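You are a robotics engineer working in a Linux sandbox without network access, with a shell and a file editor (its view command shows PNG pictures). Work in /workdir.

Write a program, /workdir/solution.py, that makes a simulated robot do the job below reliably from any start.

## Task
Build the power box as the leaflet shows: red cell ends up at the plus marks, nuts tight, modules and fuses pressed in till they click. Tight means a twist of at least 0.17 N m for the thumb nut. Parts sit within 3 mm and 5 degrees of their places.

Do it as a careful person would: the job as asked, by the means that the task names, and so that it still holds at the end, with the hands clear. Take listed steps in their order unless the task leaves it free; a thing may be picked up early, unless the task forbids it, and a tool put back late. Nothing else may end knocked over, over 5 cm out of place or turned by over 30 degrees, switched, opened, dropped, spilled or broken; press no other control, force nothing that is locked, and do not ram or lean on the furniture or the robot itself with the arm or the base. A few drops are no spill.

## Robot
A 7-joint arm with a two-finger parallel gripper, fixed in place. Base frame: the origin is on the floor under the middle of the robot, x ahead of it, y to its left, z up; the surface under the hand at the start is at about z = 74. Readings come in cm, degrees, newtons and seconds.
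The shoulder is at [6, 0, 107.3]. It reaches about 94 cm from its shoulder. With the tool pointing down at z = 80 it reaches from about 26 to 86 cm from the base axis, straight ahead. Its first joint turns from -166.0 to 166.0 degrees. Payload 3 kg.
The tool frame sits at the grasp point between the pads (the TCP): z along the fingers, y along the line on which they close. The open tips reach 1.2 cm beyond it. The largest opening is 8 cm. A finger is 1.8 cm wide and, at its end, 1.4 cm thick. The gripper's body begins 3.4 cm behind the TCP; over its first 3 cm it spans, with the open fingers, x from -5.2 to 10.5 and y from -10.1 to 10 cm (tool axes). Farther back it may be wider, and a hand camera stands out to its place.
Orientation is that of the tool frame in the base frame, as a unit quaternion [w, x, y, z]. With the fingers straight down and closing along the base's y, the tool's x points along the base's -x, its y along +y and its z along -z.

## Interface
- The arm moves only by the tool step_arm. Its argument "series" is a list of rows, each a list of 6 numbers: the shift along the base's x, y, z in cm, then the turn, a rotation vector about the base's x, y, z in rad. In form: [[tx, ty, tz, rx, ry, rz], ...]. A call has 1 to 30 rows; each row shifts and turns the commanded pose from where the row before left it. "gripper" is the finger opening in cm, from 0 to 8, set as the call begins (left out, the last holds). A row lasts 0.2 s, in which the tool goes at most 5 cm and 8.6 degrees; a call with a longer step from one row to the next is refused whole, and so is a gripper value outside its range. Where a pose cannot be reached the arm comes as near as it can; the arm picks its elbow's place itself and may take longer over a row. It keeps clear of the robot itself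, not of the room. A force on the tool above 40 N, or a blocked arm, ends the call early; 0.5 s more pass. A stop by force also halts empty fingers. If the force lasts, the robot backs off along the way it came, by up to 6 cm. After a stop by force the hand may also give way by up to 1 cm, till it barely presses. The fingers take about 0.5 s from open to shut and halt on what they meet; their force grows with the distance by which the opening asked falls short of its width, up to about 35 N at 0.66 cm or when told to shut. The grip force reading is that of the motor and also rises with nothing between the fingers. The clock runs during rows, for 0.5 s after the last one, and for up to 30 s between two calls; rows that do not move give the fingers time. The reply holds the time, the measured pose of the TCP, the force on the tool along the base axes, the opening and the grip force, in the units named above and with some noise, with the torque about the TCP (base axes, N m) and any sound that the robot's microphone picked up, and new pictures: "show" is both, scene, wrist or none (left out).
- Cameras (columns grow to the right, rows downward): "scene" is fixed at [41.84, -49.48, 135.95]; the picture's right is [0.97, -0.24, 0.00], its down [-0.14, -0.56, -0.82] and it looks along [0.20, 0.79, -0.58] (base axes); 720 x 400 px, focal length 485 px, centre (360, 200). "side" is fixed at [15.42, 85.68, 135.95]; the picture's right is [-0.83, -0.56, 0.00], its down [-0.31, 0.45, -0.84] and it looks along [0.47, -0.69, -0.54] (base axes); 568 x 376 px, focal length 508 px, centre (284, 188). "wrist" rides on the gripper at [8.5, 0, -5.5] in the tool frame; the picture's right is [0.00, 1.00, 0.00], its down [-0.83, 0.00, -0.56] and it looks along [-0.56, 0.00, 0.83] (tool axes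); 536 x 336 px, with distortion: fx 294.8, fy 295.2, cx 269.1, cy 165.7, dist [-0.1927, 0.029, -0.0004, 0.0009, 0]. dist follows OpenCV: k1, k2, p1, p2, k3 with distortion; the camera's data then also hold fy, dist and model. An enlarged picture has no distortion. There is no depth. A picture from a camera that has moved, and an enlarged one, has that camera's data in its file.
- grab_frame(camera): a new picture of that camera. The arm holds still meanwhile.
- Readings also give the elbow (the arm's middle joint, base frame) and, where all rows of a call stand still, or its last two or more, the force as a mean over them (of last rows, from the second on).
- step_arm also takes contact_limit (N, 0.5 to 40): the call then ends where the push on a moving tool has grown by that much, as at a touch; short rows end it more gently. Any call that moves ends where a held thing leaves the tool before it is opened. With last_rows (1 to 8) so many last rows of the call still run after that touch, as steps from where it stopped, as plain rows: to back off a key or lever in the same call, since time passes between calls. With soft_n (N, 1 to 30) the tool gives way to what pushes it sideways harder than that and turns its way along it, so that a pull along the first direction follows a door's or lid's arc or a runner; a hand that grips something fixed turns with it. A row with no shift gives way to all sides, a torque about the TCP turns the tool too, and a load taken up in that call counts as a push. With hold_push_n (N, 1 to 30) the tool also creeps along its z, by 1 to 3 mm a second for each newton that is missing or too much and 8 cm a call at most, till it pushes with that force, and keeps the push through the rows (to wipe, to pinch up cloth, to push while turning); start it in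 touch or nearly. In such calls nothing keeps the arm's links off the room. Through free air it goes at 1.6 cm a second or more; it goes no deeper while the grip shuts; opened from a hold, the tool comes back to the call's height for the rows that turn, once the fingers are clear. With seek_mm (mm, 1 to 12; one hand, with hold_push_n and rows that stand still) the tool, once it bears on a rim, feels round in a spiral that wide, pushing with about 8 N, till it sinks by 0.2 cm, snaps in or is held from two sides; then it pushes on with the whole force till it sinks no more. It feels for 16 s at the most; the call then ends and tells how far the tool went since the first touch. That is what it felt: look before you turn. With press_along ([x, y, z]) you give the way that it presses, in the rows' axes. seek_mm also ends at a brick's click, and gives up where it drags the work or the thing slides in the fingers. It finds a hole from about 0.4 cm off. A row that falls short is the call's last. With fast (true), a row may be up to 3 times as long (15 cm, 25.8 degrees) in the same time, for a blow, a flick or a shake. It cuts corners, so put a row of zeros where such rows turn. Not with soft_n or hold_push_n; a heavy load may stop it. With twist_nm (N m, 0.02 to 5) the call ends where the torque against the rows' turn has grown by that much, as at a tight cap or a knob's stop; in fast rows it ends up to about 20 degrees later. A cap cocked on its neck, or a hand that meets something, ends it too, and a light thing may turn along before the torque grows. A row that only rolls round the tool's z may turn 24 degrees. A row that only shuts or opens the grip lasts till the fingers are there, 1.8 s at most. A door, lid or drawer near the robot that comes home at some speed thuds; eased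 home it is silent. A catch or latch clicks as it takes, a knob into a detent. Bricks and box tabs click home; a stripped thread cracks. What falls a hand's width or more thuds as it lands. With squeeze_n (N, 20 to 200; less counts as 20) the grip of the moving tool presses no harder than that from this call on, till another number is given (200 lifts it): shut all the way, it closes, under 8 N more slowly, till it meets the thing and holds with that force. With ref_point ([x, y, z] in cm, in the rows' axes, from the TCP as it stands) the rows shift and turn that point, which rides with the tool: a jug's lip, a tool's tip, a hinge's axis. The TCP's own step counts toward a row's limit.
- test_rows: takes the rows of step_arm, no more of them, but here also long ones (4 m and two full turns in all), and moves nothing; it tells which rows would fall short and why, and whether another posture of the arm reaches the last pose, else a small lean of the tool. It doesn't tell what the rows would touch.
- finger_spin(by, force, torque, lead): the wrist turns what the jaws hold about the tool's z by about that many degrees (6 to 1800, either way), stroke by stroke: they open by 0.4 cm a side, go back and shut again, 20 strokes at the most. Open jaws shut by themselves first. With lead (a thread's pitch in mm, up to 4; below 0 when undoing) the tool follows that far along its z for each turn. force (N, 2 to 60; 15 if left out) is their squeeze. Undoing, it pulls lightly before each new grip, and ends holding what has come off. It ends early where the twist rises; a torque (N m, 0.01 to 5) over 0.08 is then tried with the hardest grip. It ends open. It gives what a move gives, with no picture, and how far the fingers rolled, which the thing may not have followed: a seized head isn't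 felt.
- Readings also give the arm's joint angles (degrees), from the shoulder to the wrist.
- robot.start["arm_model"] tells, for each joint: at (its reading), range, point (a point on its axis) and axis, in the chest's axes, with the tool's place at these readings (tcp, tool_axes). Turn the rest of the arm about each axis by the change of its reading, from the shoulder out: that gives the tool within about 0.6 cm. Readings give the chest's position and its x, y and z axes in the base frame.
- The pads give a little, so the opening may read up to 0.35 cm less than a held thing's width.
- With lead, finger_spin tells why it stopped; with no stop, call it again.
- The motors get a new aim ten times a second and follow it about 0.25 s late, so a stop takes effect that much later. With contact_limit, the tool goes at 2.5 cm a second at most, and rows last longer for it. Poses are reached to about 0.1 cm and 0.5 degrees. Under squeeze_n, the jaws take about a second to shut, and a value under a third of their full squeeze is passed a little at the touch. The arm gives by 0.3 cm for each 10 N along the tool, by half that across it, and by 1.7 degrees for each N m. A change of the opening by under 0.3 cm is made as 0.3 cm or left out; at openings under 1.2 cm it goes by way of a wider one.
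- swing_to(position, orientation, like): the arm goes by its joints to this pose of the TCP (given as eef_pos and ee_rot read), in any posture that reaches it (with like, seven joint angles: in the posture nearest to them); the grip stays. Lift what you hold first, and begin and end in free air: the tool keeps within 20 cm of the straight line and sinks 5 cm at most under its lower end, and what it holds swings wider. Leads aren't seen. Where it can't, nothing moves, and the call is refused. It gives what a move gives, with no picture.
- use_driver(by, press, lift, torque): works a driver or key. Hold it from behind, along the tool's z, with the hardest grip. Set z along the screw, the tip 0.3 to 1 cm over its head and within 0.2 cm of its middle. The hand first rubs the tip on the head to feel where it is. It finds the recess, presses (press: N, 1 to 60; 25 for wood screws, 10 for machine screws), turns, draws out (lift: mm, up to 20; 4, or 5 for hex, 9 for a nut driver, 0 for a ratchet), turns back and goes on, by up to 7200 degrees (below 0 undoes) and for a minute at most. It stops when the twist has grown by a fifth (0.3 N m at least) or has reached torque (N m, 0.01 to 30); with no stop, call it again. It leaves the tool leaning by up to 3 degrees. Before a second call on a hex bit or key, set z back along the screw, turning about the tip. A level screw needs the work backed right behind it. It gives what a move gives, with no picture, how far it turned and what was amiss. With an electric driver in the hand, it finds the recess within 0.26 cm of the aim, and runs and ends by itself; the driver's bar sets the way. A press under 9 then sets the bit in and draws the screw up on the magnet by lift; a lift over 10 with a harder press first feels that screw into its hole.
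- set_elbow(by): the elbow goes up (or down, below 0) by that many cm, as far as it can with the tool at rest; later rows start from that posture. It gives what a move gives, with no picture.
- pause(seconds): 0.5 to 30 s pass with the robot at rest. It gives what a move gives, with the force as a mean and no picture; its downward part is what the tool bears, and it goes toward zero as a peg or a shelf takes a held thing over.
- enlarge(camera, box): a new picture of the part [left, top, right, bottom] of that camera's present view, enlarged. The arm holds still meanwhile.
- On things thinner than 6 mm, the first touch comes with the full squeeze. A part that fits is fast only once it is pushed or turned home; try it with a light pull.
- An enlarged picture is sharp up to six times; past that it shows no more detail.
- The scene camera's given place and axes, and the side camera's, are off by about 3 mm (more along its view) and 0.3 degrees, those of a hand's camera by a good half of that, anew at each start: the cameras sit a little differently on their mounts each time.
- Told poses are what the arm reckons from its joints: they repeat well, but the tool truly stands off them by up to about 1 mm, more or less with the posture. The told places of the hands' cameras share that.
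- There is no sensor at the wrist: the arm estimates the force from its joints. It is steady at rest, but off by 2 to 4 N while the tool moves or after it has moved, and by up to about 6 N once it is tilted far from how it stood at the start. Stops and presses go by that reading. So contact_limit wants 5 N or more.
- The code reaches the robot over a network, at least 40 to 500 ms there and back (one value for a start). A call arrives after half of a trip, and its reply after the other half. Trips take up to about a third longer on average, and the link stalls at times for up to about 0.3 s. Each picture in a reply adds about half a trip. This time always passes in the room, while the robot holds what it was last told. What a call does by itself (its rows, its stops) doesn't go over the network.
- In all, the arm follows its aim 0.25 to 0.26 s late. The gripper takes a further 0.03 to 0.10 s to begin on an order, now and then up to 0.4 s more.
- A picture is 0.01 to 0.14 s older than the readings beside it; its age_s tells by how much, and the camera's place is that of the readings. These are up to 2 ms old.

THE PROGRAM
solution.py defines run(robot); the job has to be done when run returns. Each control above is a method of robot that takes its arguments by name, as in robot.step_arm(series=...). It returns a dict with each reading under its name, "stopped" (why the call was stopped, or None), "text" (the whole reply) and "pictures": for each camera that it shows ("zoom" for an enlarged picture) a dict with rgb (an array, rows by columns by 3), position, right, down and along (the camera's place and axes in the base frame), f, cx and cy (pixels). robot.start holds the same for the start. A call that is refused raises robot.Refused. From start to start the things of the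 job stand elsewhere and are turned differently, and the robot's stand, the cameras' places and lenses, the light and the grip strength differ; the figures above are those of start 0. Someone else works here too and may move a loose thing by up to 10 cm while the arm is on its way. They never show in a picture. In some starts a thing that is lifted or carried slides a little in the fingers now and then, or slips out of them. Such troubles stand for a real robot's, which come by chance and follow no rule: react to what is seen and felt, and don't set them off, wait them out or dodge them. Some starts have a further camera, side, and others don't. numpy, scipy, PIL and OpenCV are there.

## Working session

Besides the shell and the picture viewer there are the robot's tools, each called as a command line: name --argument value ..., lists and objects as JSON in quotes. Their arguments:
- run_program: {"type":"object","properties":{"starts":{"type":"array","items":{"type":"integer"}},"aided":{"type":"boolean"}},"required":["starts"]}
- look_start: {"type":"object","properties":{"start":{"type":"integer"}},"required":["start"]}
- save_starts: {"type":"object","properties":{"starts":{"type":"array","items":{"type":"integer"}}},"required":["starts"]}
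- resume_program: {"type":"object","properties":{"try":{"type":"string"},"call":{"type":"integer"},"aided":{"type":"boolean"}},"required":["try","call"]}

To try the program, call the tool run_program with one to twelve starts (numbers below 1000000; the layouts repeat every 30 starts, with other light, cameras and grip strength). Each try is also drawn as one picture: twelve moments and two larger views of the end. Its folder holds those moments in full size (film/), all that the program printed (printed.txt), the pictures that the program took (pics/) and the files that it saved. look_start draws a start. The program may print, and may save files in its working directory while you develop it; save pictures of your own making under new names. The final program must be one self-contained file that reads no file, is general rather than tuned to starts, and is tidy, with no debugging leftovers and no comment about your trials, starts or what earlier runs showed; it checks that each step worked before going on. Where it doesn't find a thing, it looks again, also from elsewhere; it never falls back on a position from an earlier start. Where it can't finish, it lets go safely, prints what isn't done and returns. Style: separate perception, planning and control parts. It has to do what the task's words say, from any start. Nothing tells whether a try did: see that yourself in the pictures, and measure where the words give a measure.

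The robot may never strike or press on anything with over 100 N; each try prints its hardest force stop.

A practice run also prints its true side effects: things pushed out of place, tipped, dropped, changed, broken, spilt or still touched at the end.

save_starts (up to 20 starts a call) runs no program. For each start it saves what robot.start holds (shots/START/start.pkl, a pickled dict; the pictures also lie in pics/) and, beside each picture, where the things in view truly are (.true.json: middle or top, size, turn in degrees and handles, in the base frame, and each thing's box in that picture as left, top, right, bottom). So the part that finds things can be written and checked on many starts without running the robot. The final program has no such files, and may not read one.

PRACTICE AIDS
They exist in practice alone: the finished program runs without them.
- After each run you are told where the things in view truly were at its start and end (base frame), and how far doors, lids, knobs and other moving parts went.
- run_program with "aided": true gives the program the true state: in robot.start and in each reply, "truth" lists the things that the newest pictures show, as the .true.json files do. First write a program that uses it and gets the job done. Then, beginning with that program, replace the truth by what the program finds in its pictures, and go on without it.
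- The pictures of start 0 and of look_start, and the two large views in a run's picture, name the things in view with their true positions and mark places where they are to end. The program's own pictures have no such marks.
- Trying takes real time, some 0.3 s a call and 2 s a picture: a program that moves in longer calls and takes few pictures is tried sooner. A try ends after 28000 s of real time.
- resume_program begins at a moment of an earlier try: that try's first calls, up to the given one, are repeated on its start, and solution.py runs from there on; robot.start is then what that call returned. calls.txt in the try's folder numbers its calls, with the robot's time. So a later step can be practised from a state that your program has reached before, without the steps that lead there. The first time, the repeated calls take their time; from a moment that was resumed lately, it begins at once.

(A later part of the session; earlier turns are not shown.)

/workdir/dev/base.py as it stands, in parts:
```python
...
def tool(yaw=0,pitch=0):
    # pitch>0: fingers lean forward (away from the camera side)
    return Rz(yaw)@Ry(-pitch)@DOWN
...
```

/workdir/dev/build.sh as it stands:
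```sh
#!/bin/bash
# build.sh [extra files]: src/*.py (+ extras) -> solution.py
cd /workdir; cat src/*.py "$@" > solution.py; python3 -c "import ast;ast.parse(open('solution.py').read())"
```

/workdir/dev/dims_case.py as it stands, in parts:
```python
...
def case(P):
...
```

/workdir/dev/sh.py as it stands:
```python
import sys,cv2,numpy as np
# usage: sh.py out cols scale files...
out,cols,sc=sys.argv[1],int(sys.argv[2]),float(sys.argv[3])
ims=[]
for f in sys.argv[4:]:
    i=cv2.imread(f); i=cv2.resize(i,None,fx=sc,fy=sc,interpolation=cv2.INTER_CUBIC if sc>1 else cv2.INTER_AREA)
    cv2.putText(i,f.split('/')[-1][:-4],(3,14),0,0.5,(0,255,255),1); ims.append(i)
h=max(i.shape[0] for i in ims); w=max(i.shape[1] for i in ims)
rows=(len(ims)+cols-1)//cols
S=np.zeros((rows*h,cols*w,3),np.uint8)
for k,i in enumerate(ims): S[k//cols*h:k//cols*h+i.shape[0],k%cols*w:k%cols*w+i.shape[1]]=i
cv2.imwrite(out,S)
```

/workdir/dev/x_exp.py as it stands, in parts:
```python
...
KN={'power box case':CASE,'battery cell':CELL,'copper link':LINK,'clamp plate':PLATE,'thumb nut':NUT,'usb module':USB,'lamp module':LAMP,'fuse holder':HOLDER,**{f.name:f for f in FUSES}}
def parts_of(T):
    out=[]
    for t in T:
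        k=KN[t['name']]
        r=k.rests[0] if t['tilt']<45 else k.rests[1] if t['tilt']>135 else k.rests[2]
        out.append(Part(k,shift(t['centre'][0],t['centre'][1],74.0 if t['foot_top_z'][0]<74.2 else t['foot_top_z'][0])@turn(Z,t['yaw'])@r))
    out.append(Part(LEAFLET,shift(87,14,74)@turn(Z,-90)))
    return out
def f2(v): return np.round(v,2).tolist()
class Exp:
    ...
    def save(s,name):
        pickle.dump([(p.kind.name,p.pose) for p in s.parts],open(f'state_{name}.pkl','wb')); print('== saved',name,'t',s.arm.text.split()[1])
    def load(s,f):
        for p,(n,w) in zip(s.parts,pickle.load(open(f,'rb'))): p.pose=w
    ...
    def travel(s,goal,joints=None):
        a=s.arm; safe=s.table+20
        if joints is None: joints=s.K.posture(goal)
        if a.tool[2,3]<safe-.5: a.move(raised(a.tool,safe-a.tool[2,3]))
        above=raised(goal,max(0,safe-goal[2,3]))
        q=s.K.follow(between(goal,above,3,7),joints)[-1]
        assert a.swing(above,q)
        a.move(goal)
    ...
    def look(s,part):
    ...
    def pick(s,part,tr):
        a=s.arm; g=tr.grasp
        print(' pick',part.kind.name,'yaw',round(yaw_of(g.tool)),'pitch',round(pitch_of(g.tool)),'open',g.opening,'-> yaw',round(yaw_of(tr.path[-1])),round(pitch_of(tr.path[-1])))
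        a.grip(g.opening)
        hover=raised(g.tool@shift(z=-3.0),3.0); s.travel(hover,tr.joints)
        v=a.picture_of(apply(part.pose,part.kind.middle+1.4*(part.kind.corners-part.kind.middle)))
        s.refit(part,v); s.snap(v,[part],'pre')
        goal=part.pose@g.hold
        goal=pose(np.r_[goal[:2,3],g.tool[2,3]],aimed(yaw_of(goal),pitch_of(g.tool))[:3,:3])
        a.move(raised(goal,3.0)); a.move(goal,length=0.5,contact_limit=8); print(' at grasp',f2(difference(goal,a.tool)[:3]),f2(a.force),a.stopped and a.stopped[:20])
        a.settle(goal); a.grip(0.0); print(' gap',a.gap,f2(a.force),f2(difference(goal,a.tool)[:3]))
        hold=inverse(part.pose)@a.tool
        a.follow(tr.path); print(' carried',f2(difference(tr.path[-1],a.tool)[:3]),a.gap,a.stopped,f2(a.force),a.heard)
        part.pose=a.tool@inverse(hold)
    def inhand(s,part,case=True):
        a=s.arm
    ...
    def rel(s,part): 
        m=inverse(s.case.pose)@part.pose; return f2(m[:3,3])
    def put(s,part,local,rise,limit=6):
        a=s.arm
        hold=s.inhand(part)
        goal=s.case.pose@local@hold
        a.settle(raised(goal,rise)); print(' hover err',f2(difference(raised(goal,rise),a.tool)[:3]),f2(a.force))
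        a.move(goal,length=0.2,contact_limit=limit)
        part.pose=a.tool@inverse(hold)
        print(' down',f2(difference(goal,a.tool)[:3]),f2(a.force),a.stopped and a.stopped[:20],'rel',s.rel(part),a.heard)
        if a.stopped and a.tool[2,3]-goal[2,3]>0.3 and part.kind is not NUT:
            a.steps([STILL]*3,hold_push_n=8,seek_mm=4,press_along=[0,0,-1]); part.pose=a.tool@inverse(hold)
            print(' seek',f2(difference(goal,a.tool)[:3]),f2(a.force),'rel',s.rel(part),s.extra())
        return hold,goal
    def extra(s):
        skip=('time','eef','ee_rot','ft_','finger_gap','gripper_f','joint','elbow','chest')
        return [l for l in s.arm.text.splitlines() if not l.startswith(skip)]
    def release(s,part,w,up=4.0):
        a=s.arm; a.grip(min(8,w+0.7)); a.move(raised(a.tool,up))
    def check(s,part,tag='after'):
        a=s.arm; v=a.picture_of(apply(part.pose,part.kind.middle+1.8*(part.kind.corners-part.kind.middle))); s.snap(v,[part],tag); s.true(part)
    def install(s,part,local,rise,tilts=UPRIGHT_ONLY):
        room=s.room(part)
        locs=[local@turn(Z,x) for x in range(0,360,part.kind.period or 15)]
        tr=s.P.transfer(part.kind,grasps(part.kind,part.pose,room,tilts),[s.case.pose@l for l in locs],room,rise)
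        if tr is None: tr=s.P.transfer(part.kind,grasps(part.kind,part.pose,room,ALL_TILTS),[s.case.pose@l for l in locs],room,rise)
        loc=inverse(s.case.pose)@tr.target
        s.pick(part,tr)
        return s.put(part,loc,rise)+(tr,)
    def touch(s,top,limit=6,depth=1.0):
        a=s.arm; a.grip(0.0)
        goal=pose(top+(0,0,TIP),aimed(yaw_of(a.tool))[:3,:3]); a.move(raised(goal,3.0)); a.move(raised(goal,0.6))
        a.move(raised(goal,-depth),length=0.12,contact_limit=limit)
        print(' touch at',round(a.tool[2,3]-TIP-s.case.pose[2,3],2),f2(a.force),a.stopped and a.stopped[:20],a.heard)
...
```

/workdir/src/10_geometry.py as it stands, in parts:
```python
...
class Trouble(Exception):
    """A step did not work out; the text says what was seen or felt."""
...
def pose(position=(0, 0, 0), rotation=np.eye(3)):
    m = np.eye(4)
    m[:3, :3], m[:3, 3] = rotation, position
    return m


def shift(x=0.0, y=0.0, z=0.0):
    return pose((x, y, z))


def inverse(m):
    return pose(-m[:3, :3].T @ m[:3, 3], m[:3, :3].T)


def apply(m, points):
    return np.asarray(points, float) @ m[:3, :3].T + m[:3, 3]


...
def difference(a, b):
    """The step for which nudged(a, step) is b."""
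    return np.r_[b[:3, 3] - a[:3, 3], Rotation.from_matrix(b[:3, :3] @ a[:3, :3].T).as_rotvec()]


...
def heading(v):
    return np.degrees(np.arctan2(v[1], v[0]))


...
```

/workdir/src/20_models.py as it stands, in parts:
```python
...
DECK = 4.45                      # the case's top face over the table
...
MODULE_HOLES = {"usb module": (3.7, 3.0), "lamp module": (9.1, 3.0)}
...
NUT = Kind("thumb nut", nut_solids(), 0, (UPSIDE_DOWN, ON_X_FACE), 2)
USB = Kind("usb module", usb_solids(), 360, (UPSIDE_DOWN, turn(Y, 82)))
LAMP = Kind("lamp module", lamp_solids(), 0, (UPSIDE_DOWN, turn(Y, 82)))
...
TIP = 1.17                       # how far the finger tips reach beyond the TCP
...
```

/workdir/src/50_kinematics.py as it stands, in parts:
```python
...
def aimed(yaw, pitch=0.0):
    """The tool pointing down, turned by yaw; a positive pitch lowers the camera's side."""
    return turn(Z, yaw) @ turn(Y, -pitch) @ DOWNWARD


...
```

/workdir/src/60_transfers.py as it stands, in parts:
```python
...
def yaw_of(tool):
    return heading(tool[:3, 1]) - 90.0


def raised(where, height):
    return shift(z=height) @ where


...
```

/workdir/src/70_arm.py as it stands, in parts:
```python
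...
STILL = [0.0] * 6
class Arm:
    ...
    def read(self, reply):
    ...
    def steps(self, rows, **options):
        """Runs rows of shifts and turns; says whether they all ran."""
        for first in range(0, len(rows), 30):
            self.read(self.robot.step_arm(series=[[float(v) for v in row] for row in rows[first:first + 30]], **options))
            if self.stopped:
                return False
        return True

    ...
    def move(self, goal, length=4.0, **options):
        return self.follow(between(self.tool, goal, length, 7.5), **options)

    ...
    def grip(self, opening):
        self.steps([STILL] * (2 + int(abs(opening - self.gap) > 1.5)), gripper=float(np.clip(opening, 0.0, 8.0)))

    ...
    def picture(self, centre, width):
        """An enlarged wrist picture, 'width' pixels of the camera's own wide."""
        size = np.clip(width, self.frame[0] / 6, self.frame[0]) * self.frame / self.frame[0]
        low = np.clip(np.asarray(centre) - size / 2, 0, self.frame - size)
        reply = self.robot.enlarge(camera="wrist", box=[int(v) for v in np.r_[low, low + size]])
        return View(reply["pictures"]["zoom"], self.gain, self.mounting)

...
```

resume_program --try "013_start0" --call 169 --aided true

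```text
start 0: the program ran to its end; ended at 283 s after 45 calls; force stops 0; side effects: none; picture: runs/014_start0/film.png
truly, at the start (base frame, cm): power box case middle [65.7, 19.0, 79.8], turned -82.0 degrees; battery cell middle [62.2, 41.0, 77.5], turned 30.0 degrees; battery cell middle [70.8, 37.7, 75.6], turned -121.0 degrees; battery cell middle [66.1, 51.3, 75.6], turned -97.0 degrees; battery cell middle [73.3, 44.7, 77.5], turned 29.0 degrees; copper link middle [69.1, 56.4, 74.6], turned 90.0 degrees; copper link middle [50.7, 42.0, 74.6], turned 27.0 degrees; clamp plate middle [50.3, 11.5, 74.5], turned 15.0 degrees; thumb nut middle [50.6, 33.8, 74.8], turned 94.0 degrees; thumb nut middle [51.4, 22.8, 74.8], turned -38.0 degrees; yellow fuse middle [56.0, -5.2, 76.1], turned -103.0 degrees; green fuse middle [72.7, -8.0, 74.4], turned 147.0 degrees; orange fuse middle [65.3, -2.1, 74.4], turned -91.0 degrees; usb module middle [80.7, -4.1, 76.0], turned 99.0 degrees; lamp module middle [81.9, 8.4, 76.0], turned -37.0 degrees; fuse holder middle [56.0, -5.2, 75.1], turned -103.0 degrees
truly, at the end (base frame, cm): power box case middle [65.6, 19.0, 79.8], turned -82.0 degrees; battery cell middle [62.2, 27.2, 79.0], turned 20.0 degrees; battery cell middle [66.7, 27.8, 79.0], turned -25.0 degrees; battery cell middle [62.9, 21.7, 79.0], turned -38.0 degrees; battery cell middle [67.5, 22.3, 79.0], turned 98.0 degrees; copper link middle [64.4, 27.5, 83.1], turned 99.0 degrees; copper link middle [65.2, 21.9, 83.1], turned -83.0 degrees; clamp plate middle [64.8, 24.6, 84.3], turned 99.0 degrees; thumb nut middle [50.7, 33.8, 74.8], turned 83.0 degrees; thumb nut middle [51.4, 22.8, 74.8], turned -38.0 degrees; yellow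 fuse middle [56.0, -5.2, 76.1], turned -103.0 degrees; green fuse middle [72.7, -8.0, 74.4], turned 147.0 degrees; orange fuse middle [65.3, -2.1, 74.4], turned -91.0 degrees; usb module middle [80.7, -4.1, 76.0], turned 99.0 degrees; lamp module middle [81.9, 8.4, 76.0], turned -37.0 degrees; power box leaflet middle [97.0, 17.7, 87.3], turned -88.0 degrees
3, 0.03, -0.05] tilt 1 z [86.0, 87.1] yaw 98.0
 inhand [-0.0, -0.02, 0.01] [-0.02, -0.14, 0.15] sup 0.99
 fit case [-0.03, 0.09, 0.03] 0.4 sup 1.0
 hover err [-0.02, 0.01, 0.0] [0.8, 0.4, 0.4]
 down [0.03, 0.02, 0.9] [0.9, 1.1, -0.4] stopped in row 10: t rel [-5.82, 0.04, 10.8] []
 seek [-0.06, -0.13, -0.1] [-0.9, -0.8, 1.0] rel [-5.69, -0.06, 9.8] ['mean force: [0.31, -1.44, 7.32]', 'torque: [0.11, -0.12, -0.01]', 'the tool went since the first touch: [-0.12, -0.16, 0.01]', 'stopped in row 3: it sank and bears again, or is held from two sides; the commanded pose is now the measured one']
   true-est (tool axes) [0.22, 0.07, -0.06] tilt 0 z [83.8, 84.8] yaw 99.0
== saved c t 256.4
 pick thumb nut yaw 19 pitch 0 open 4.45 -> yaw 8 0
 fit thumb nut [-0.1, 0.04, -0.0] -0.0 sup 0.82
 at grasp [-0.02, 0.0, 0.0] [1.1, 0.0, 1.3] None
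 gap 2.23 [1.1, 0.0, 1.3] [-0.03, -0.01, -0.01]
 carried [-12.49, 5.6, 0.01] 0.0 stopped in row 8: the held thing left the tool; the commanded pose is now the measured one [0.5, 0.2, -0.8] []
   true-est (tool axes) [1.03, 1.01, 12.2] tilt 0 z [74.0, 75.7] yaw 83.0
 inhand [-0.21, 0.0, -0.01] [-0.0, -0.29, -0.0] sup 0.17
 fit case [0.16, -0.1, -0.01] -0.1 sup 0.64
 hover err [0.0, 0.02, 0.0] [0.3, -1.2, 0.2]
 down [-0.02, 0.02, 0.52] [0.4, 0.2, 0.3] stopped in row 8: th rel [-8.62, -0.01, 11.32] []
   true-est (tool axes) [13.69, -2.84, 11.35] tilt 0 z [74.0, 75.7] yaw -38.0
== saved d t 273.6
0.0 0.0 [0.6, 0.2, 0.0] 273.6 275.9 ['mean force: [0.56, 0.22, 0.05]', 'torque: [-0.12, 0.13, 0.03]', 'fingers rolled: 0.0', 'strokes: 0', 'stopped: the jaws are shut, and hold nothing']
   true-est (tool axes) [13.69, -2.84, 11.35] tilt 0 z [74.0, 75.7] yaw -38.0
0.0 0.0 [0.6, 0.3, 0.1] 275.9 278.1 ['mean force: [0.55, 0.25, 0.07]', 'torque: [-0.12, 0.13, 0.03]', 'fingers rolled: 0.0', 'strokes: 0', 'stopped: the jaws are shut, and hold nothing']
   true-est (tool axes) [13.69, -2.84, 11.35] tilt 0 z [74.0, 75.7] yaw -38.0
0.0 0.0 [0.6, 0.2, 0.0] 278.1 280.4 ['mean force: [0.54, 0.24, 0.04]', 'torque: [-0.12, 0.13, 0.03]', 'fingers rolled: 0.0', 'strokes: 0', 'stopped: the jaws are shut, and hold nothing']
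   true-est (tool axes) [13.69, -2.84, 11.35] tilt 0 z [74.0, 75.7] yaw -38.0
0.0 0.0 [0.5, 0.2, 0.0] 280.4 282.7 ['mean force: [0.52, 0.19, 0.03]', 'torque: [-0.13, 0.12, 0.03]', 'fingers rolled: 0.0', 'strokes: 0', 'stopped: the jaws are shut, and hold nothing']
   true-est (tool axes) [13.69, -2.84, 11.35] tilt 0 z [74.0, 75.7] yaw -38.0
```

```bash
cd /workdir && python3 - <<'E'
p='/workdir/dev/x_exp.py'; s=open(p).read()
s=s.replace("""        part.pose=a.tool@inverse(hold)
    def inhand""","""        if a.gap<0.3:
            c=apply(part.pose,part.kind.middle); a.grip(8); s.travel(shift(c[0],c[1],s.table+22)@aimed(heading(c))); a.picture((268,168),536)
            T=[t for t in s.truth if KN.get(t['name']) is part.kind]; t=min(T,key=lambda t:np.linalg.norm(t['centre']-c)); print('LOST, now',t)
            part.pose=parts_of([t])[0].pose; s.look(part); raise Trouble('lost')
        part.pose=a.tool@inverse(hold)
    def inhand""")
s=s.replace("""        s.pick(part,tr)
        return s.put""","""        try: s.pick(part,tr)
        except Trouble: return s.install(part,local,rise)
        return s.put""")
s=s.replace("""        if a.stopped and a.tool[2,3]-goal[2,3]>0.3 and part.kind is not NUT:
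""","""        if a.stopped and a.tool[2,3]-goal[2,3]>0.3 and part.kind is not NUT:
            a.move(pose(np.r_[a.tool[:2,3],goal[2,3]],a.tool[:3,:3]),length=0.2,contact_limit=10); part.pose=a.tool@inverse(hold)
            print(' again',f2(difference(goal,a.tool)[:3]),f2(a.force),a.stopped and a.stopped[:20],'rel',s.rel(part),s.extra())
        if a.stopped and a.tool[2,3]-goal[2,3]>0.3 and part.kind is not NUT:
""")
open(p,'w').write(s)
E
cat > dev/x_1.py <<'E'
def run(robot):
    e=Exp(robot); a=e.arm
    e.load('/workdir/runs/014_start0/state_c.pkl')
    c=[p for p in e.parts if p.kind is NUT][0]
    e.install(c,shift(-8.6,0,10.8),1.4)
    e.check(c); e.save('d')
    for i in range(4):
        z=a.tool[2,3]; t=a.text.split()[1]
        a.read(robot.finger_spin(by=720,force=15,torque=0.25,lead=1.0)); print(round(a.tool[2,3]-z,2),a.gap,f2(a.force),t,a.text.split()[1],e.extra())
        e.check(c)
E
dev/build.sh dev/x_t0.py dev/x_exp.py dev/x_1.py; grep -n "256\.[0-9]" runs/014_start0/calls.txt
```

```text
192:192 256.4 s step_arm
193:193 256.6 s enlarge
```

resume_program --try "014_start0" --call 193 --aided true

```text
start 0: the program ran to its end; ended at 454 s after 28 calls; force stops 0; side effects: none; picture: runs/015_start0/film.png
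truly, at the start (base frame, cm): power box case middle [65.7, 19.0, 79.8], turned -82.0 degrees; battery cell middle [62.2, 41.0, 77.5], turned 30.0 degrees; battery cell middle [70.8, 37.7, 75.6], turned -121.0 degrees; battery cell middle [66.1, 51.3, 75.6], turned -97.0 degrees; battery cell middle [73.3, 44.7, 77.5], turned 29.0 degrees; copper link middle [69.1, 56.4, 74.6], turned 90.0 degrees; copper link middle [50.7, 42.0, 74.6], turned 27.0 degrees; clamp plate middle [50.3, 11.5, 74.5], turned 15.0 degrees; thumb nut middle [50.6, 33.8, 74.8], turned 94.0 degrees; thumb nut middle [51.4, 22.8, 74.8], turned -38.0 degrees; yellow fuse middle [56.0, -5.2, 76.1], turned -103.0 degrees; green fuse middle [72.7, -8.0, 74.4], turned 147.0 degrees; orange fuse middle [65.3, -2.1, 74.4], turned -91.0 degrees; usb module middle [80.7, -4.1, 76.0], turned 99.0 degrees; lamp module middle [81.9, 8.4, 76.0], turned -37.0 degrees; fuse holder middle [56.0, -5.2, 75.1], turned -103.0 degrees
truly, at the end (base frame, cm): power box case middle [65.6, 19.0, 79.8], turned -81.0 degrees; battery cell middle [62.1, 27.2, 79.0], turned 20.0 degrees; battery cell middle [66.6, 27.8, 79.0], turned -24.0 degrees; battery cell middle [62.8, 21.7, 79.0], turned -38.0 degrees; battery cell middle [67.4, 22.4, 79.0], turned 98.0 degrees; copper link middle [64.3, 27.6, 83.1], turned 99.0 degrees; copper link middle [65.1, 22.0, 83.1], turned -82.0 degrees; clamp plate middle [64.6, 24.8, 84.3], turned 99.0 degrees; thumb nut middle [64.3, 27.5, 85.6], turned -44.0 degrees; thumb nut middle [51.4, 22.8, 74.8], turned -38.0 degrees; yellow fuse middle [56.0, -5.2, 76.1], turned -103.0 degrees; green fuse middle [72.7, -8.0, 74.4], turned 147.0 degrees; orange fuse middle [65.3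, -2.1, 74.4], turned -91.0 degrees; usb module middle [80.7, -4.1, 76.0], turned 99.0 degrees; lamp module middle [81.9, 8.4, 76.0], turned -37.0 degrees; power box leaflet middle [97.0, 17.7, 87.3], turned -88.0 degrees
 pick thumb nut yaw 19 pitch 0 open 4.45 -> yaw 8 0
 fit thumb nut [-0.1, 0.01, 0.0] -0.0 sup 0.8
 at grasp [0.02, -0.03, -0.03] [0.7, -1.7, 2.0] None
 gap 2.23 [1.0, -0.5, -1.5] [-0.04, 0.01, 0.05]
 carried [0.05, 0.02, -0.08] 2.23 None [0.0, 0.2, -0.3] []
   true-est (tool axes) [-0.07, -0.01, -0.04] tilt 0 z [86.0, 87.7] yaw 82.0
 inhand [-0.01, 0.02, 0.04] [0.04, -1.21, 0.01] sup 0.66
 fit case [-0.06, -0.0, -0.01] 0.1 sup 1.0
 hover err [-0.05, -0.01, 0.04] [0.9, -0.5, 0.3]
 down [-0.0, -0.02, 0.6] [1.0, -1.2, -0.3] stopped in row 8: th rel [-8.59, -0.01, 11.4] []
   true-est (tool axes) [-0.02, -0.08, -0.02] tilt 0 z [85.4, 87.1] yaw 76.0
== saved d t 281.9
-0.26 3.5 [0.6, 0.0, 0.8] 281.9 331.3 ['mean force: [0.68, -0.01, 0.81]', 'torque: [0.03, -0.17, -0.13]', 'fingers rolled: 720.0', 'strokes: 6']
   true-est (tool axes) [-0.02, -0.08, 0.18] tilt 0 z [85.2, 86.9] yaw 76.0
-0.16 3.5 [1.9, 0.2, -1.1] 331.3 379.6 ['mean force: [1.3, 0.03, -0.92]', 'torque: [-0.12, 0.16, -0.06]', 'fingers rolled: 720.0', 'strokes: 6']
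   true-est (tool axes) [0.07, -0.07, 0.38] tilt 0 z [85.0, 86.7] yaw 75.0
-0.29 3.5 [0.3, -0.5, 0.0] 379.6 429.6 ['mean force: [0.17, -0.5, -0.08]', 'torque: [-0.02, -0.13, -0.07]', 'fingers rolled: 720.0', 'strokes: 6']
   true-est (tool axes) [0.06, -0.08, 0.58] tilt 0 z [84.8, 86.5] yaw 74.0
-0.04 3.5 [1.0, -1.1, -0.3] 429.6 453.5 ['mean force: [0.97, -1.19, -0.4]', 'torque: [0.14, -0.02, -0.04]', 'fingers rolled: 114.0', 'strokes: 4', 'stopped: the twist at the wrist rose to the torque asked for']
   true-est (tool axes) [0.1, 0.02, 0.58] tilt 0 z [84.8, 86.5] yaw -44.0
```

```bash
cd /workdir && tail -2 runs/015_start0/calls.txt; cat > dev/x_1.py <<'E'
def run(robot):
    e=Exp(robot); a=e.arm
    def rep(tag,pic=True):
        r=a.read(robot.pause(seconds=0.6)); s=''
        if pic:
            a.picture((268,168),536)
            s=[(t['name'][:5],t['yaw'],t['centre']) for t in e.truth if t['name'] in('power box case','thumb nut') and t['centre'][2]>76]
        print(tag,'yaw',round(yaw_of(a.tool),1),'tq',r['torque'],'F',f2(a.force),a.gap,s,[l for l in e.extra() if not l.startswith(('mean','torque'))])
    rep('open'); a.grip(0); rep('shut')
    for i in range(14):
        a.steps([[0,0,0,0,0,-np.radians(1.5)]]*2); x=[l for l in e.extra() if not l.startswith(('mean','torque'))]; rep(f'{i} {x}',i%2)
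    a.grip(3.5); rep('open')
E
dev/build.sh dev/x_t0.py dev/x_exp.py dev/x_1.py
```

```text
220 453.5 s finger_spin
221 453.6 s enlarge
```

resume_program --try "015_start0" --call 221 --aided true

```text
start 0: the program ran to its end; ended at 492 s after 43 calls; force stops 0; side effects: none; picture: runs/016_start0/film.png
truly, at the start (base frame, cm): power box case middle [65.7, 19.0, 79.8], turned -82.0 degrees; battery cell middle [62.2, 41.0, 77.5], turned 30.0 degrees; battery cell middle [70.8, 37.7, 75.6], turned -121.0 degrees; battery cell middle [66.1, 51.3, 75.6], turned -97.0 degrees; battery cell middle [73.3, 44.7, 77.5], turned 29.0 degrees; copper link middle [69.1, 56.4, 74.6], turned 90.0 degrees; copper link middle [50.7, 42.0, 74.6], turned 27.0 degrees; clamp plate middle [50.3, 11.5, 74.5], turned 15.0 degrees; thumb nut middle [50.6, 33.8, 74.8], turned 94.0 degrees; thumb nut middle [51.4, 22.8, 74.8], turned -38.0 degrees; yellow fuse middle [56.0, -5.2, 76.1], turned -103.0 degrees; green fuse middle [72.7, -8.0, 74.4], turned 147.0 degrees; orange fuse middle [65.3, -2.1, 74.4], turned -91.0 degrees; usb module middle [80.7, -4.1, 76.0], turned 99.0 degrees; lamp module middle [81.9, 8.4, 76.0], turned -37.0 degrees; fuse holder middle [56.0, -5.2, 75.1], turned -103.0 degrees
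truly, at the end (base frame, cm): power box case middle [65.6, 19.0, 79.8], turned -81.0 degrees; battery cell middle [62.1, 27.2, 79.0], turned 20.0 degrees; battery cell middle [66.6, 27.8, 79.0], turned -24.0 degrees; battery cell middle [62.8, 21.7, 79.0], turned -38.0 degrees; battery cell middle [67.4, 22.4, 79.0], turned 98.0 degrees; copper link middle [64.3, 27.5, 83.1], turned 100.0 degrees; copper link middle [65.1, 22.0, 83.1], turned -82.0 degrees; clamp plate middle [64.6, 24.8, 84.3], turned 99.0 degrees; thumb nut middle [64.3, 27.5, 85.6], turned -83.0 degrees; thumb nut middle [51.4, 22.8, 74.8], turned -38.0 degrees; yellow fuse middle [56.0, -5.2, 76.1], turned -103.0 degrees; green fuse middle [72.7, -8.0, 74.4], turned 147.0 degrees; orange fuse middle [65.3, -2.1, 74.4], turned -91.0 degrees; usb module middle [80.7, -4.1, 76.0], turned 99.0 degrees; lamp module middle [81.9, 8.4, 76.0], turned -37.0 degrees; power box leaflet middle [97.0, 17.7, 87.3], turned -88.0 degrees
open yaw 67.6 tq [0.14, -0.02, -0.04] F [1.0, -1.1, -0.4] 3.5 [('power', -81.0, [65.6, 19.0, 79.8]), ('thumb', -44.0, [64.3, 27.5, 85.6])] []
shut yaw 67.5 tq [0.19, -0.09, -0.09] F [2.4, -0.5, -0.3] 2.19 [('power', -81.0, [65.6, 19.0, 79.8]), ('thumb', -44.0, [64.3, 27.5, 85.6])] []
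0 [] yaw 64.8 tq [-0.06, -0.41, 0.02] F [-1.3, -0.2, 0.9] 2.19  []
1 [] yaw 61.9 tq [0.05, -0.36, 0.09] F [-1.3, -0.4, 0.7] 2.19 [('power', -81.0, [65.6, 19.0, 79.8]), ('thumb', -49.0, [64.3, 27.5, 85.6])] []
2 [] yaw 58.8 tq [-0.08, -0.49, 0.07] F [-2.9, -0.1, 0.5] 2.19  []
3 [] yaw 55.8 tq [0.08, -0.41, 0.1] F [-0.7, 0.1, -1.4] 2.19 [('power', -81.0, [65.6, 19.0, 79.8]), ('thumb', -55.0, [64.3, 27.5, 85.6])] []
4 [] yaw 52.8 tq [0.05, -0.32, 0.2] F [-0.1, -0.5, 0.1] 2.19  []
5 [] yaw 50.1 tq [0.23, -0.18, 0.17] F [0.0, -1.4, -0.8] 2.19 [('power', -81.0, [65.6, 19.0, 79.8]), ('thumb', -61.0, [64.3, 27.5, 85.6])] []
6 [] yaw 47.0 tq [0.01, -0.03, 0.13] F [1.8, -0.5, 0.1] 2.19  []
7 [] yaw 44.0 tq [0.13, -0.03, 0.1] F [-0.2, -1.4, 1.3] 2.19 [('power', -81.0, [65.6, 19.0, 79.8]), ('thumb', -67.0, [64.3, 27.5, 85.6])] []
8 [] yaw 41.1 tq [0.02, -0.24, 0.25] F [-0.6, -1.0, 0.2] 2.19  []
9 [] yaw 38.1 tq [0.14, 0.02, 0.28] F [2.4, -1.6, 0.1] 2.19 [('power', -81.0, [65.6, 19.0, 79.8]), ('thumb', -72.0, [64.3, 27.5, 85.6])] []
10 [] yaw 34.9 tq [0.01, 0.06, 0.31] F [0.6, -0.7, 1.0] 2.21  []
11 [] yaw 32.0 tq [0.01, -0.05, 0.26] F [0.7, 0.6, -1.0] 2.21 [('power', -81.0, [65.6, 19.0, 79.8]), ('thumb', -78.0, [64.3, 27.5, 85.6])] []
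12 [] yaw 29.1 tq [0.21, -0.1, 0.2] F [-0.5, -0.9, -0.4] 2.21  []
13 [] yaw 26.0 tq [0.05, -0.01, 0.3] F [0.5, -1.6, 0.4] 2.21 [('power', -81.0, [65.6, 19.0, 79.8]), ('thumb', -83.0, [64.3, 27.5, 85.6])] []
open yaw 25.6 tq [0.12, 0.03, 0.12] F [0.6, -0.6, -0.5] 3.5 [('power', -81.0, [65.6, 19.0, 79.8]), ('thumb', -83.0, [64.3, 27.5, 85.6])] []
```

```bash
cd /workdir && cat > dev/x_1.py <<'E'
def run(robot):
    e=Exp(robot); a=e.arm
    def tq(): return a.read(robot.pause(seconds=0.6))['torque'][2]
    def pic():
        a.picture((268,168),536)
        return [(t['yaw'],t['centre'][2]) for t in e.truth if t['name'] in('power box case','thumb nut') and t['centre'][2]>76]
    def ex(): return [l for l in e.extra() if not l.startswith(('mean','torque'))]
    base=[]
    for i in range(12):
        r=a.read(robot.step_arm(series=[[0,0,0,0,0,-np.radians(2.5)]]*4+[STILL]*3)); base.append(r['torque'][2])
    print('free',base)
    a.steps([[0,0,0,0,0,np.radians(20)]]*7)
    a.grip(0)
    for i in range(14):
        r=a.read(robot.step_arm(series=[[0,0,0,0,0,-np.radians(2.5)]]*4+[STILL]*3)); x=ex()
        print(i,round(yaw_of(a.tool),1),r['torque'][2],f2(a.force),a.gap,x,pic())
    a.grip(3.5); print(tq(),pic())
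E
dev/build.sh dev/x_t0.py dev/x_exp.py dev/x_1.py
```

```text
(no output)
```

resume_program --try "015_start0" --call 221 --aided true

```text
start 0: the program ran to its end; ended at 516 s after 45 calls; force stops 0; side effects: none; picture: runs/017_start0/film.png
truly, at the start (base frame, cm): power box case middle [65.7, 19.0, 79.8], turned -82.0 degrees; battery cell middle [62.2, 41.0, 77.5], turned 30.0 degrees; battery cell middle [70.8, 37.7, 75.6], turned -121.0 degrees; battery cell middle [66.1, 51.3, 75.6], turned -97.0 degrees; battery cell middle [73.3, 44.7, 77.5], turned 29.0 degrees; copper link middle [69.1, 56.4, 74.6], turned 90.0 degrees; copper link middle [50.7, 42.0, 74.6], turned 27.0 degrees; clamp plate middle [50.3, 11.5, 74.5], turned 15.0 degrees; thumb nut middle [50.6, 33.8, 74.8], turned 94.0 degrees; thumb nut middle [51.4, 22.8, 74.8], turned -38.0 degrees; yellow fuse middle [56.0, -5.2, 76.1], turned -103.0 degrees; green fuse middle [72.7, -8.0, 74.4], turned 147.0 degrees; orange fuse middle [65.3, -2.1, 74.4], turned -91.0 degrees; usb module middle [80.7, -4.1, 76.0], turned 99.0 degrees; lamp module middle [81.9, 8.4, 76.0], turned -37.0 degrees; fuse holder middle [56.0, -5.2, 75.1], turned -103.0 degrees
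truly, at the end (base frame, cm): power box case middle [65.6, 19.0, 79.8], turned -81.0 degrees; battery cell middle [62.1, 27.2, 79.0], turned 20.0 degrees; battery cell middle [66.6, 27.8, 79.0], turned -25.0 degrees; battery cell middle [62.8, 21.7, 79.0], turned -38.0 degrees; battery cell middle [67.4, 22.4, 79.0], turned 98.0 degrees; copper link middle [64.3, 27.5, 83.1], turned 99.0 degrees; copper link middle [65.1, 22.0, 83.1], turned -82.0 degrees; clamp plate middle [64.6, 24.8, 84.3], turned 99.0 degrees; thumb nut middle [64.3, 27.5, 85.6], turned -92.0 degrees; thumb nut middle [51.4, 22.8, 74.8], turned -38.0 degrees; yellow fuse middle [56.0, -5.2, 76.1], turned -103.0 degrees; green fuse middle [72.7, -8.0, 74.4], turned 147.0 degrees; orange fuse middle [65.3, -2.1, 74.4], turned -91.0 degrees; usb module middle [80.7, -4.1, 76.0], turned 99.0 degrees; lamp module middle [81.9, 8.4, 76.0], turned -37.0 degrees; power box leaflet middle [97.0, 17.7, 87.3], turned -88.0 degrees
free [0.04, 0.15, 0.05, 0.04, 0.09, 0.0, 0.15, 0.14, -0.09, 0.09, 0.06, 0.08]
0 77.7 -0.01 [-0.1, 0.7, 0.2] 2.28 [] [(-81.0, 79.8), (-45.0, 85.6)]
1 68.0 0.07 [1.2, -1.4, -1.2] 2.19 [] [(-81.0, 79.8), (-45.0, 85.6)]
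2 58.2 0.15 [0.5, -1.5, 0.5] 2.19 [] [(-81.0, 79.8), (-53.0, 85.6)]
3 48.2 0.21 [-0.3, 0.1, -0.7] 2.19 [] [(-81.0, 79.8), (-63.0, 85.6)]
4 38.2 0.09 [0.5, 0.3, -2.9] 2.19 [] [(-81.0, 79.8), (-72.0, 85.6)]
5 28.1 0.25 [-0.3, 0.5, -1.0] 2.21 [] [(-81.0, 79.8), (-81.0, 85.6)]
6 18.2 0.13 [1.0, -1.9, -1.3] 2.28 [] [(-81.0, 79.8), (-84.0, 85.6)]
7 8.0 0.14 [-0.6, 0.1, -1.5] 2.32 [] [(-81.0, 79.8), (-85.0, 85.6)]
8 -2.2 0.09 [0.7, -0.4, 0.5] 2.32 [] [(-81.0, 79.8), (-86.0, 85.6)]
9 -12.3 0.07 [0.8, 0.7, -1.6] 2.23 [] [(-81.0, 79.8), (-86.0, 85.6)]
10 -21.9 0.31 [3.7, -1.5, -2.6] 2.19 [] [(-81.0, 79.8), (-87.0, 85.6)]
11 -31.8 0.31 [2.5, 0.2, -1.3] 2.28 [] [(-81.0, 79.8), (-90.0, 85.6)]
12 -41.7 0.29 [1.9, 0.4, -2.4] 2.32 [] [(-81.0, 79.8), (-92.0, 85.6)]
13 -52.2 0.16 [0.1, -0.7, 1.0] 2.32 [] [(-81.0, 79.8), (-92.0, 85.6)]
0.13 [(-81.0, 79.8), (-92.0, 85.6)]
```

```bash
cd /workdir && cat > dev/x_1.py <<'E'
def run(robot):
    e=Exp(robot); a=e.arm
    def pic():
        a.picture((268,168),536)
        return [(t['yaw'],t['centre'][2]) for t in e.truth if t['name'] in('power box case','thumb nut') and t['centre'][2]>76]
    def ex(): return [l[:60] for l in e.extra() if not l.startswith(('mean',))]
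    def back(): a.move(pose(a.tool[:3,3],aimed(68)[:3,:3]))
    for tw in (0.08,0.12,0.16,0.2):
        a.steps([[0,0,0,0,0,-np.radians(3)]]*20,twist_nm=tw); print('free',tw,round(68-yaw_of(a.tool),1),ex()); back()
    for tw in (0.15,0.2,0.25,0.3,0.4):
        a.grip(0); a.steps([[0,0,0,0,0,-np.radians(3)]]*20,twist_nm=tw); print(tw,round(68-yaw_of(a.tool),1),a.gap,ex(),pic()); a.grip(3.5); back()
    for tq in (0.3,0.4,0.6):
        a.read(robot.finger_spin(by=240,force=60,torque=tq,lead=1.0)); print(tq,a.gap,f2(a.force),ex(),pic())
E
dev/build.sh dev/x_t0.py dev/x_exp.py dev/x_1.py
```

```text
(no output)
```

resume_program --try "015_start0" --call 221 --aided true

```text
start 0: the program ran to its end; ended at 528 s after 39 calls; force stops 0; side effects: none; picture: runs/018_start0/film.png
truly, at the start (base frame, cm): power box case middle [65.7, 19.0, 79.8], turned -82.0 degrees; battery cell middle [62.2, 41.0, 77.5], turned 30.0 degrees; battery cell middle [70.8, 37.7, 75.6], turned -121.0 degrees; battery cell middle [66.1, 51.3, 75.6], turned -97.0 degrees; battery cell middle [73.3, 44.7, 77.5], turned 29.0 degrees; copper link middle [69.1, 56.4, 74.6], turned 90.0 degrees; copper link middle [50.7, 42.0, 74.6], turned 27.0 degrees; clamp plate middle [50.3, 11.5, 74.5], turned 15.0 degrees; thumb nut middle [50.6, 33.8, 74.8], turned 94.0 degrees; thumb nut middle [51.4, 22.8, 74.8], turned -38.0 degrees; yellow fuse middle [56.0, -5.2, 76.1], turned -103.0 degrees; green fuse middle [72.7, -8.0, 74.4], turned 147.0 degrees; orange fuse middle [65.3, -2.1, 74.4], turned -91.0 degrees; usb module middle [80.7, -4.1, 76.0], turned 99.0 degrees; lamp module middle [81.9, 8.4, 76.0], turned -37.0 degrees; fuse holder middle [56.0, -5.2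, 75.1], turned -103.0 degrees
truly, at the end (base frame, cm): power box case middle [65.6, 19.1, 79.8], turned -81.0 degrees; battery cell middle [62.1, 27.2, 79.0], turned 20.0 degrees; battery cell middle [66.5, 27.8, 79.0], turned -24.0 degrees; battery cell middle [62.8, 21.7, 79.0], turned -38.0 degrees; battery cell middle [67.4, 22.4, 79.0], turned 99.0 degrees; copper link middle [64.3, 27.5, 83.1], turned 100.0 degrees; copper link middle [65.1, 22.0, 83.1], turned -82.0 degrees; clamp plate middle [64.6, 24.8, 84.3], turned 99.0 degrees; thumb nut middle [64.3, 27.6, 85.6], turned -78.0 degrees; thumb nut middle [51.4, 22.8, 74.8], turned -38.0 degrees; yellow fuse middle [56.0, -5.2, 76.1], turned -103.0 degrees; green fuse middle [72.7, -8.0, 74.4], turned 147.0 degrees; orange fuse middle [65.3, -2.1, 74.4], turned -91.0 degrees; usb module middle [80.7, -4.1, 76.0], turned 99.0 degrees; lamp module middle [81.9, 8.4, 76.0], turned -37.0 degrees; power box leaflet middle [97.0, 17.7, 87.3], turned -88.0 degrees
free 0.08 6.9 ['torque: [0.14, 0.09, 0.01]', 'stopped in row 3: the torque grew by the amount asked; the c']
free 0.12 8.7 ['torque: [0.05, -0.1, 0.08]', 'stopped in row 5: the torque grew by the amount asked; the c']
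free 0.16 60.1 ['torque: [-0.12, -0.17, 0.06]']
free 0.2 11.8 ['torque: [-0.03, 0.07, 0.08]', 'stopped in row 6: the torque grew by the amount asked; the c']
0.15 0.8 2.16 ['torque: [0.29, 0.02, -0.16]', 'stopped in row 2: the torque grew by the amount asked; the c'] [(-81.0, 79.8), (-45.0, 85.6)]
0.2 0.7 2.16 ['torque: [0.06, 0.08, -0.05]', 'stopped in row 2: the torque grew by the amount asked; the c'] [(-81.0, 79.8), (-45.0, 85.6)]
0.25 1.1 2.16 ['torque: [0.35, -0.08, -0.02]', 'stopped in row 2: the torque grew by the amount asked; the c'] [(-81.0, 79.8), (-45.0, 85.6)]
0.3 2.1 2.16 ['torque: [0.15, -0.13, -0.19]', 'stopped in row 3: the torque grew by the amount asked; the c'] [(-81.0, 79.8), (-46.0, 85.6)]
0.4 3.0 2.16 ['torque: [0.04, 0.24, -0.12]', 'stopped in row 3: the torque grew by the amount asked; the c'] [(-81.0, 79.8), (-47.0, 85.6)]
0.3 3.47 [1.6, -0.6, -0.1] ['torque: [0.09, 0.05, -0.01]', 'fingers rolled: 1.0', 'strokes: 2', 'stopped: the twist at the wrist rose to the torque asked for'] [(-81.0, 79.8), (-49.0, 85.6)]
0.4 3.47 [1.3, -1.5, 0.1] ['torque: [0.12, 0.01, 0.06]', 'fingers rolled: 2.0', 'strokes: 2', 'stopped: the twist at the wrist rose to the torque asked for'] [(-81.0, 79.8), (-56.0, 85.6)]
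0.6 3.47 [1.3, -0.2, 0.8] ['torque: [0.02, -0.05, -0.04]', 'fingers rolled: 17.0', 'strokes: 2', 'stopped: the twist at the wrist rose to the torque asked for'] [(-81.0, 79.8), (-78.0, 85.6)]
```

```bash
cd /workdir
cat > dev/x_1.py <<'E'
def run(robot):
    e=Exp(robot); a=e.arm
    e.load('/workdir/runs/015_start0/state_d.pkl')
    n=[p for p in e.parts if p.kind is NUT]; n[0].pose=e.case.pose@shift(-8.6,0,10.8)
    a.move(raised(a.tool,4))
    c=n[1]; e.install(c,shift(-3.0,0,10.8),1.4)
    for i in range(3):
        z=a.tool[2,3]
        a.read(robot.finger_spin(by=1800,force=15,torque=0.4,lead=1.0)); print(round(a.tool[2,3]-z,2),a.gap,f2(a.force),e.extra())
    c.pose=e.case.pose@shift(-3,0,10.8); e.check(c); a.move(raised(a.tool,4)); e.save('e')
    for k in (USB,LAMP):
        c=[p for p in e.parts if p.kind is k][0]; x,y=MODULE_HOLES[k.name]
        e.install(c,shift(x,y,DECK-3+0.9),2.6); e.check(c)
        e.release(c,3.6); e.check(c)
        e.touch(apply(e.case.pose,(x,y,DECK+1+1.0)),depth=2,limit=6)
        for lim in (10,10,10):
            a.move(raised(a.tool,-1.0),length=0.1,contact_limit=lim); print(' press',round(a.tool[2,3]-TIP-e.case.pose[2,3],2),f2(a.force),e.extra())
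        c.pose=e.case.pose@shift(x,y,DECK-3); a.move(raised(a.tool,4)); e.check(c)
    e.save('f')
E
dev/build.sh dev/x_t0.py dev/x_exp.py dev/x_1.py
```

```text
(no output)
```

resume_program --try "015_start0" --call 221 --aided true

```text
start 0: the program ran to its end; ended at 733 s after 89 calls; force stops 0; side effects: none; picture: runs/019_start0/film.png
truly, at the start (base frame, cm): power box case middle [65.7, 19.0, 79.8], turned -82.0 degrees; battery cell middle [62.2, 41.0, 77.5], turned 30.0 degrees; battery cell middle [70.8, 37.7, 75.6], turned -121.0 degrees; battery cell middle [66.1, 51.3, 75.6], turned -97.0 degrees; battery cell middle [73.3, 44.7, 77.5], turned 29.0 degrees; copper link middle [69.1, 56.4, 74.6], turned 90.0 degrees; copper link middle [50.7, 42.0, 74.6], turned 27.0 degrees; clamp plate middle [50.3, 11.5, 74.5], turned 15.0 degrees; thumb nut middle [50.6, 33.8, 74.8], turned 94.0 degrees; thumb nut middle [51.4, 22.8, 74.8], turned -38.0 degrees; yellow fuse middle [56.0, -5.2, 76.1], turned -103.0 degrees; green fuse middle [72.7, -8.0, 74.4], turned 147.0 degrees; orange fuse middle [65.3, -2.1, 74.4], turned -91.0 degrees; usb module middle [80.7, -4.1, 76.0], turned 99.0 degrees; lamp module middle [81.9, 8.4, 76.0], turned -37.0 degrees; fuse holder middle [56.0, -5.2, 75.1], turned -103.0 degrees
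truly, at the end (base frame, cm): power box case middle [65.6, 19.0, 79.8], turned -81.0 degrees; battery cell middle [62.1, 27.2, 79.0], turned 20.0 degrees; battery cell middle [66.6, 27.8, 79.0], turned -25.0 degrees; battery cell middle [62.8, 21.7, 79.0], turned -38.0 degrees; battery cell middle [67.4, 22.3, 79.0], turned 98.0 degrees; copper link middle [64.4, 27.5, 83.1], turned 99.0 degrees; copper link middle [65.1, 22.0, 83.1], turned -82.0 degrees; clamp plate middle [64.7, 24.8, 84.3], turned 98.0 degrees; thumb nut middle [64.3, 27.5, 85.6], turned -43.0 degrees; thumb nut middle [65.1, 22.0, 85.6], turned -29.0 degrees; yellow fuse middle [56.0, -5.2, 76.1], turned -103.0 degrees; green fuse middle [72.7, -8.0, 74.4], turned 147.0 degrees; orange fuse middle [65.3, -2.1, 74.4], turned -91.0 degrees; usb module middle [69.1, 15.8, 78.6], turned -81.0 degrees; lamp module middle [70.0, 10.5, 78.6], turned -49.0 degrees; fuse holder middle [56.0, -5.2, 75.1], turned -103.0 degrees
changed by as much as was asked; the commanded pose now lies on the row's line, as far along as the tool got"]
 press 6.62 [2.0, 0.2, 0.0] ['torque: [-0.06, 0.22, 0.07]', "stopped in row 6: the force on the tool changed by as much as was asked; the commanded pose now lies on the row's line, as far along as the tool got"]
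   true-est (tool axes) [0.09, 0.07, -1.2] tilt 1 z [76.5, 80.6] yaw -81.0
 pick lamp module yaw -22 pitch 0 open 5.6 -> yaw -36 0
 fit lamp module [-0.02, 0.07, -0.09] -0.0 sup 0.9
 at grasp [-0.08, 0.03, -0.13] [1.3, -0.8, 0.3] None
 gap 3.47 [0.4, -0.1, -0.1] [-0.02, -0.02, -0.02]
 carried [-0.09, 0.08, -0.03] 3.45 None [1.8, -1.2, -0.4] []
   true-est (tool axes) [-0.26, 0.01, 0.3] tilt 5 z [78.3, 82.7] yaw -49.0
 inhand [0.27, 0.01, 0.09] [-0.04, -2.17, -0.0] sup 0.6
 fit case [0.08, 0.01, -0.01] -0.2 sup 0.99
 hover err [0.07, 0.04, -0.11] [1.0, -1.3, -0.1]
 down [0.06, 0.01, 2.49] [1.4, -1.6, -0.1] stopped in row 4: th rel [9.11, 3.07, 4.84] []
 again [0.07, 0.01, 2.48] [1.2, 0.0, 1.4] stopped in row 4: th rel [9.11, 3.08, 4.83] ['torque: [-0.1, 0.2, 0.13]', "stopped in row 4: the force on the tool changed by as much as was asked; the commanded pose now lies on the row's line, as far along as the tool got"]
 seek [-0.2, 0.21, 0.52] [0.6, -0.4, 2.5] rel [8.83, 2.81, 2.88] ['mean force: [0.16, -0.81, 7.44]', 'torque: [0.0, -0.01, 0.14]', 'the tool went since the first touch: [-0.3, 0.21, -1.98]', 'stopped in row 3: it sank and bears again, or is held from two sides; the commanded pose is now the measured one']
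   true-est (tool axes) [-0.4, -0.04, 0.19] tilt 2 z [76.5, 80.7] yaw -49.0
   true-est (tool axes) [-0.4, -0.04, 0.19] tilt 2 z [76.5, 80.7] yaw -49.0
 touch at 6.7 [0.5, -0.9, 1.3] stopped in row 5: th []
 press 6.67 [-0.6, -1.0, 0.8] ['torque: [0.08, -0.13, 0.04]', "stopped in row 6: the force on the tool changed by as much as was asked; the commanded pose now lies on the row's line, as far along as the tool got"]
 press 6.67 [0.0, -1.1, 0.9] ['torque: [0.09, -0.04, -0.02]', "stopped in row 6: the force on the tool changed by as much as was asked; the commanded pose now lies on the row's line, as far along as the tool got"]
 press 6.66 [0.8, -0.5, 1.0] ['torque: [0.04, 0.05, -0.01]', "stopped in row 6: the force on the tool changed by as much as was asked; the commanded pose now lies on the row's line, as far along as the tool got"]
   true-est (tool axes) [-0.1, 0.0, -1.22] tilt 2 z [76.5, 80.7] yaw -49.0
== saved f t 733.2
```

```bash
cd /workdir && cut -c1-260 runs/019_start0/printed.txt | head -24
```

```text
 pick thumb nut yaw 7 pitch 0 open 4.45 -> yaw 8 0
 fit thumb nut [-0.11, 0.05, 0.01] -0.0 sup 0.77
 at grasp [-0.0, 0.1, -0.05] [-0.4, 0.2, -0.5] None
 gap 2.32 [2.6, -0.3, -0.5] [-0.0, -0.01, 0.04]
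 carried [-0.07, 0.02, -0.05] 2.32 None [0.4, 0.2, -0.3] []
   true-est (tool axes) [-0.09, -0.09, -0.0] tilt 1 z [86.0, 87.8] yaw -38.0
 inhand [-0.02, 0.0, 0.04] [-0.01, -0.78, 0.0] sup 0.76
 fit case [-0.05, 0.03, 0.01] 0.4 sup 0.97
 hover err [0.01, -0.09, 0.08] [0.4, -0.5, -0.1]
 down [-0.02, -0.01, 0.6] [2.0, -1.1, 1.1] stopped in row 8: th rel [-3.0, -0.02, 11.4] []
-0.24 3.75 [0.2, -1.8, 0.2] ['mean force: [0.42, -1.88, 0.22]', 'torque: [0.23, -0.08, -0.14]', 'fingers rolled: 1020.0', 'strokes: 7']
-0.28 3.73 [-0.4, -0.8, -1.0] ['mean force: [-0.25, -1.14, -0.76]', 'torque: [0.27, -0.11, 0.06]', 'fingers rolled: 900.0', 'strokes: 6']
-0.08 3.68 [0.4, -1.9, 1.3] ['mean force: [0.29, -1.88, 1.22]', 'torque: [0.35, 0.06, -0.07]', 'fingers rolled: 254.0', 'strokes: 5', 'stopped: the twist at the wrist rose to the torque asked for']
   true-est (tool axes) [0.05, -0.06, -0.0] tilt 0 z [84.8, 86.5] yaw -29.0
== saved e t 642.1
 pick usb module yaw -21 pitch 0 open 5.6 -> yaw -201 0
 fit usb module [0.02, 0.06, -0.06] 0.2 sup 0.97
 at grasp [0.07, 0.02, 0.0] [-0.6, 0.1, 1.7] None
 gap 3.45 [0.7, -2.5, -1.0] [0.06, 0.03, 0.01]
 carried [-0.03, 0.0, 0.02] 3.45 None [2.0, -1.8, -0.9] []
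   true-est (tool axes) [-0.06, 0.06, 0.04] tilt 0 z [78.8, 82.8] yaw -82.0
 inhand [-0.06, 0.02, 0.05] [0.14, -0.3, 0.03] sup 0.9
 fit case [-0.02, -0.01, 0.01] 0.1 sup 0.8
 hover err [-0.02, 0.06, -0.0] [0.4, 0.5, -1.1]
```

```bash
cd /workdir && cut -c1-200 runs/019_start0/printed.txt | sed -n 25,33p; python3 dev/sh.py view/a.png 3 1 runs/019_start0/v{03,05,06,08,10,11}*.png; grep -c . runs/019_start0/calls.txt
```

```text
 down [0.04, 0.04, 0.97] [-0.3, -1.2, 1.7] stopped in row 11: t rel [3.68, 3.05, 3.32] []
 again [0.04, 0.03, 0.3] [-1.6, -0.1, 7.6] None rel [3.69, 3.05, 2.65] ['torque: [-0.05, -0.1, -0.04]']
   true-est (tool axes) [0.01, 0.01, -0.0] tilt 1 z [76.6, 80.7] yaw -81.0
   true-est (tool axes) [0.01, 0.01, -0.0] tilt 1 z [76.6, 80.7] yaw -81.0
 touch at 6.67 [0.3, 0.3, 2.5] stopped in row 7: th []
 press 6.63 [1.6, -0.4, 0.5] ['torque: [0.09, 0.14, 0.07]', "stopped in row 7: the force on the tool changed by as much as was asked; the commanded pose now lies on the row's line, as far along as the
 press 6.62 [0.9, 0.7, 1.0] ['torque: [-0.07, 0.04, 0.05]', "stopped in row 6: the force on the tool changed by as much as was asked; the commanded pose now lies on the row's line, as far along as the
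 press 6.62 [2.0, 0.2, 0.0] ['torque: [-0.06, 0.22, 0.07]', "stopped in row 6: the force on the tool changed by as much as was asked; the commanded pose now lies on the row's line, as far along as the
   true-est (tool axes) [0.09, 0.07, -1.2] tilt 1 z [76.5, 80.6] yaw -81.0
310
```

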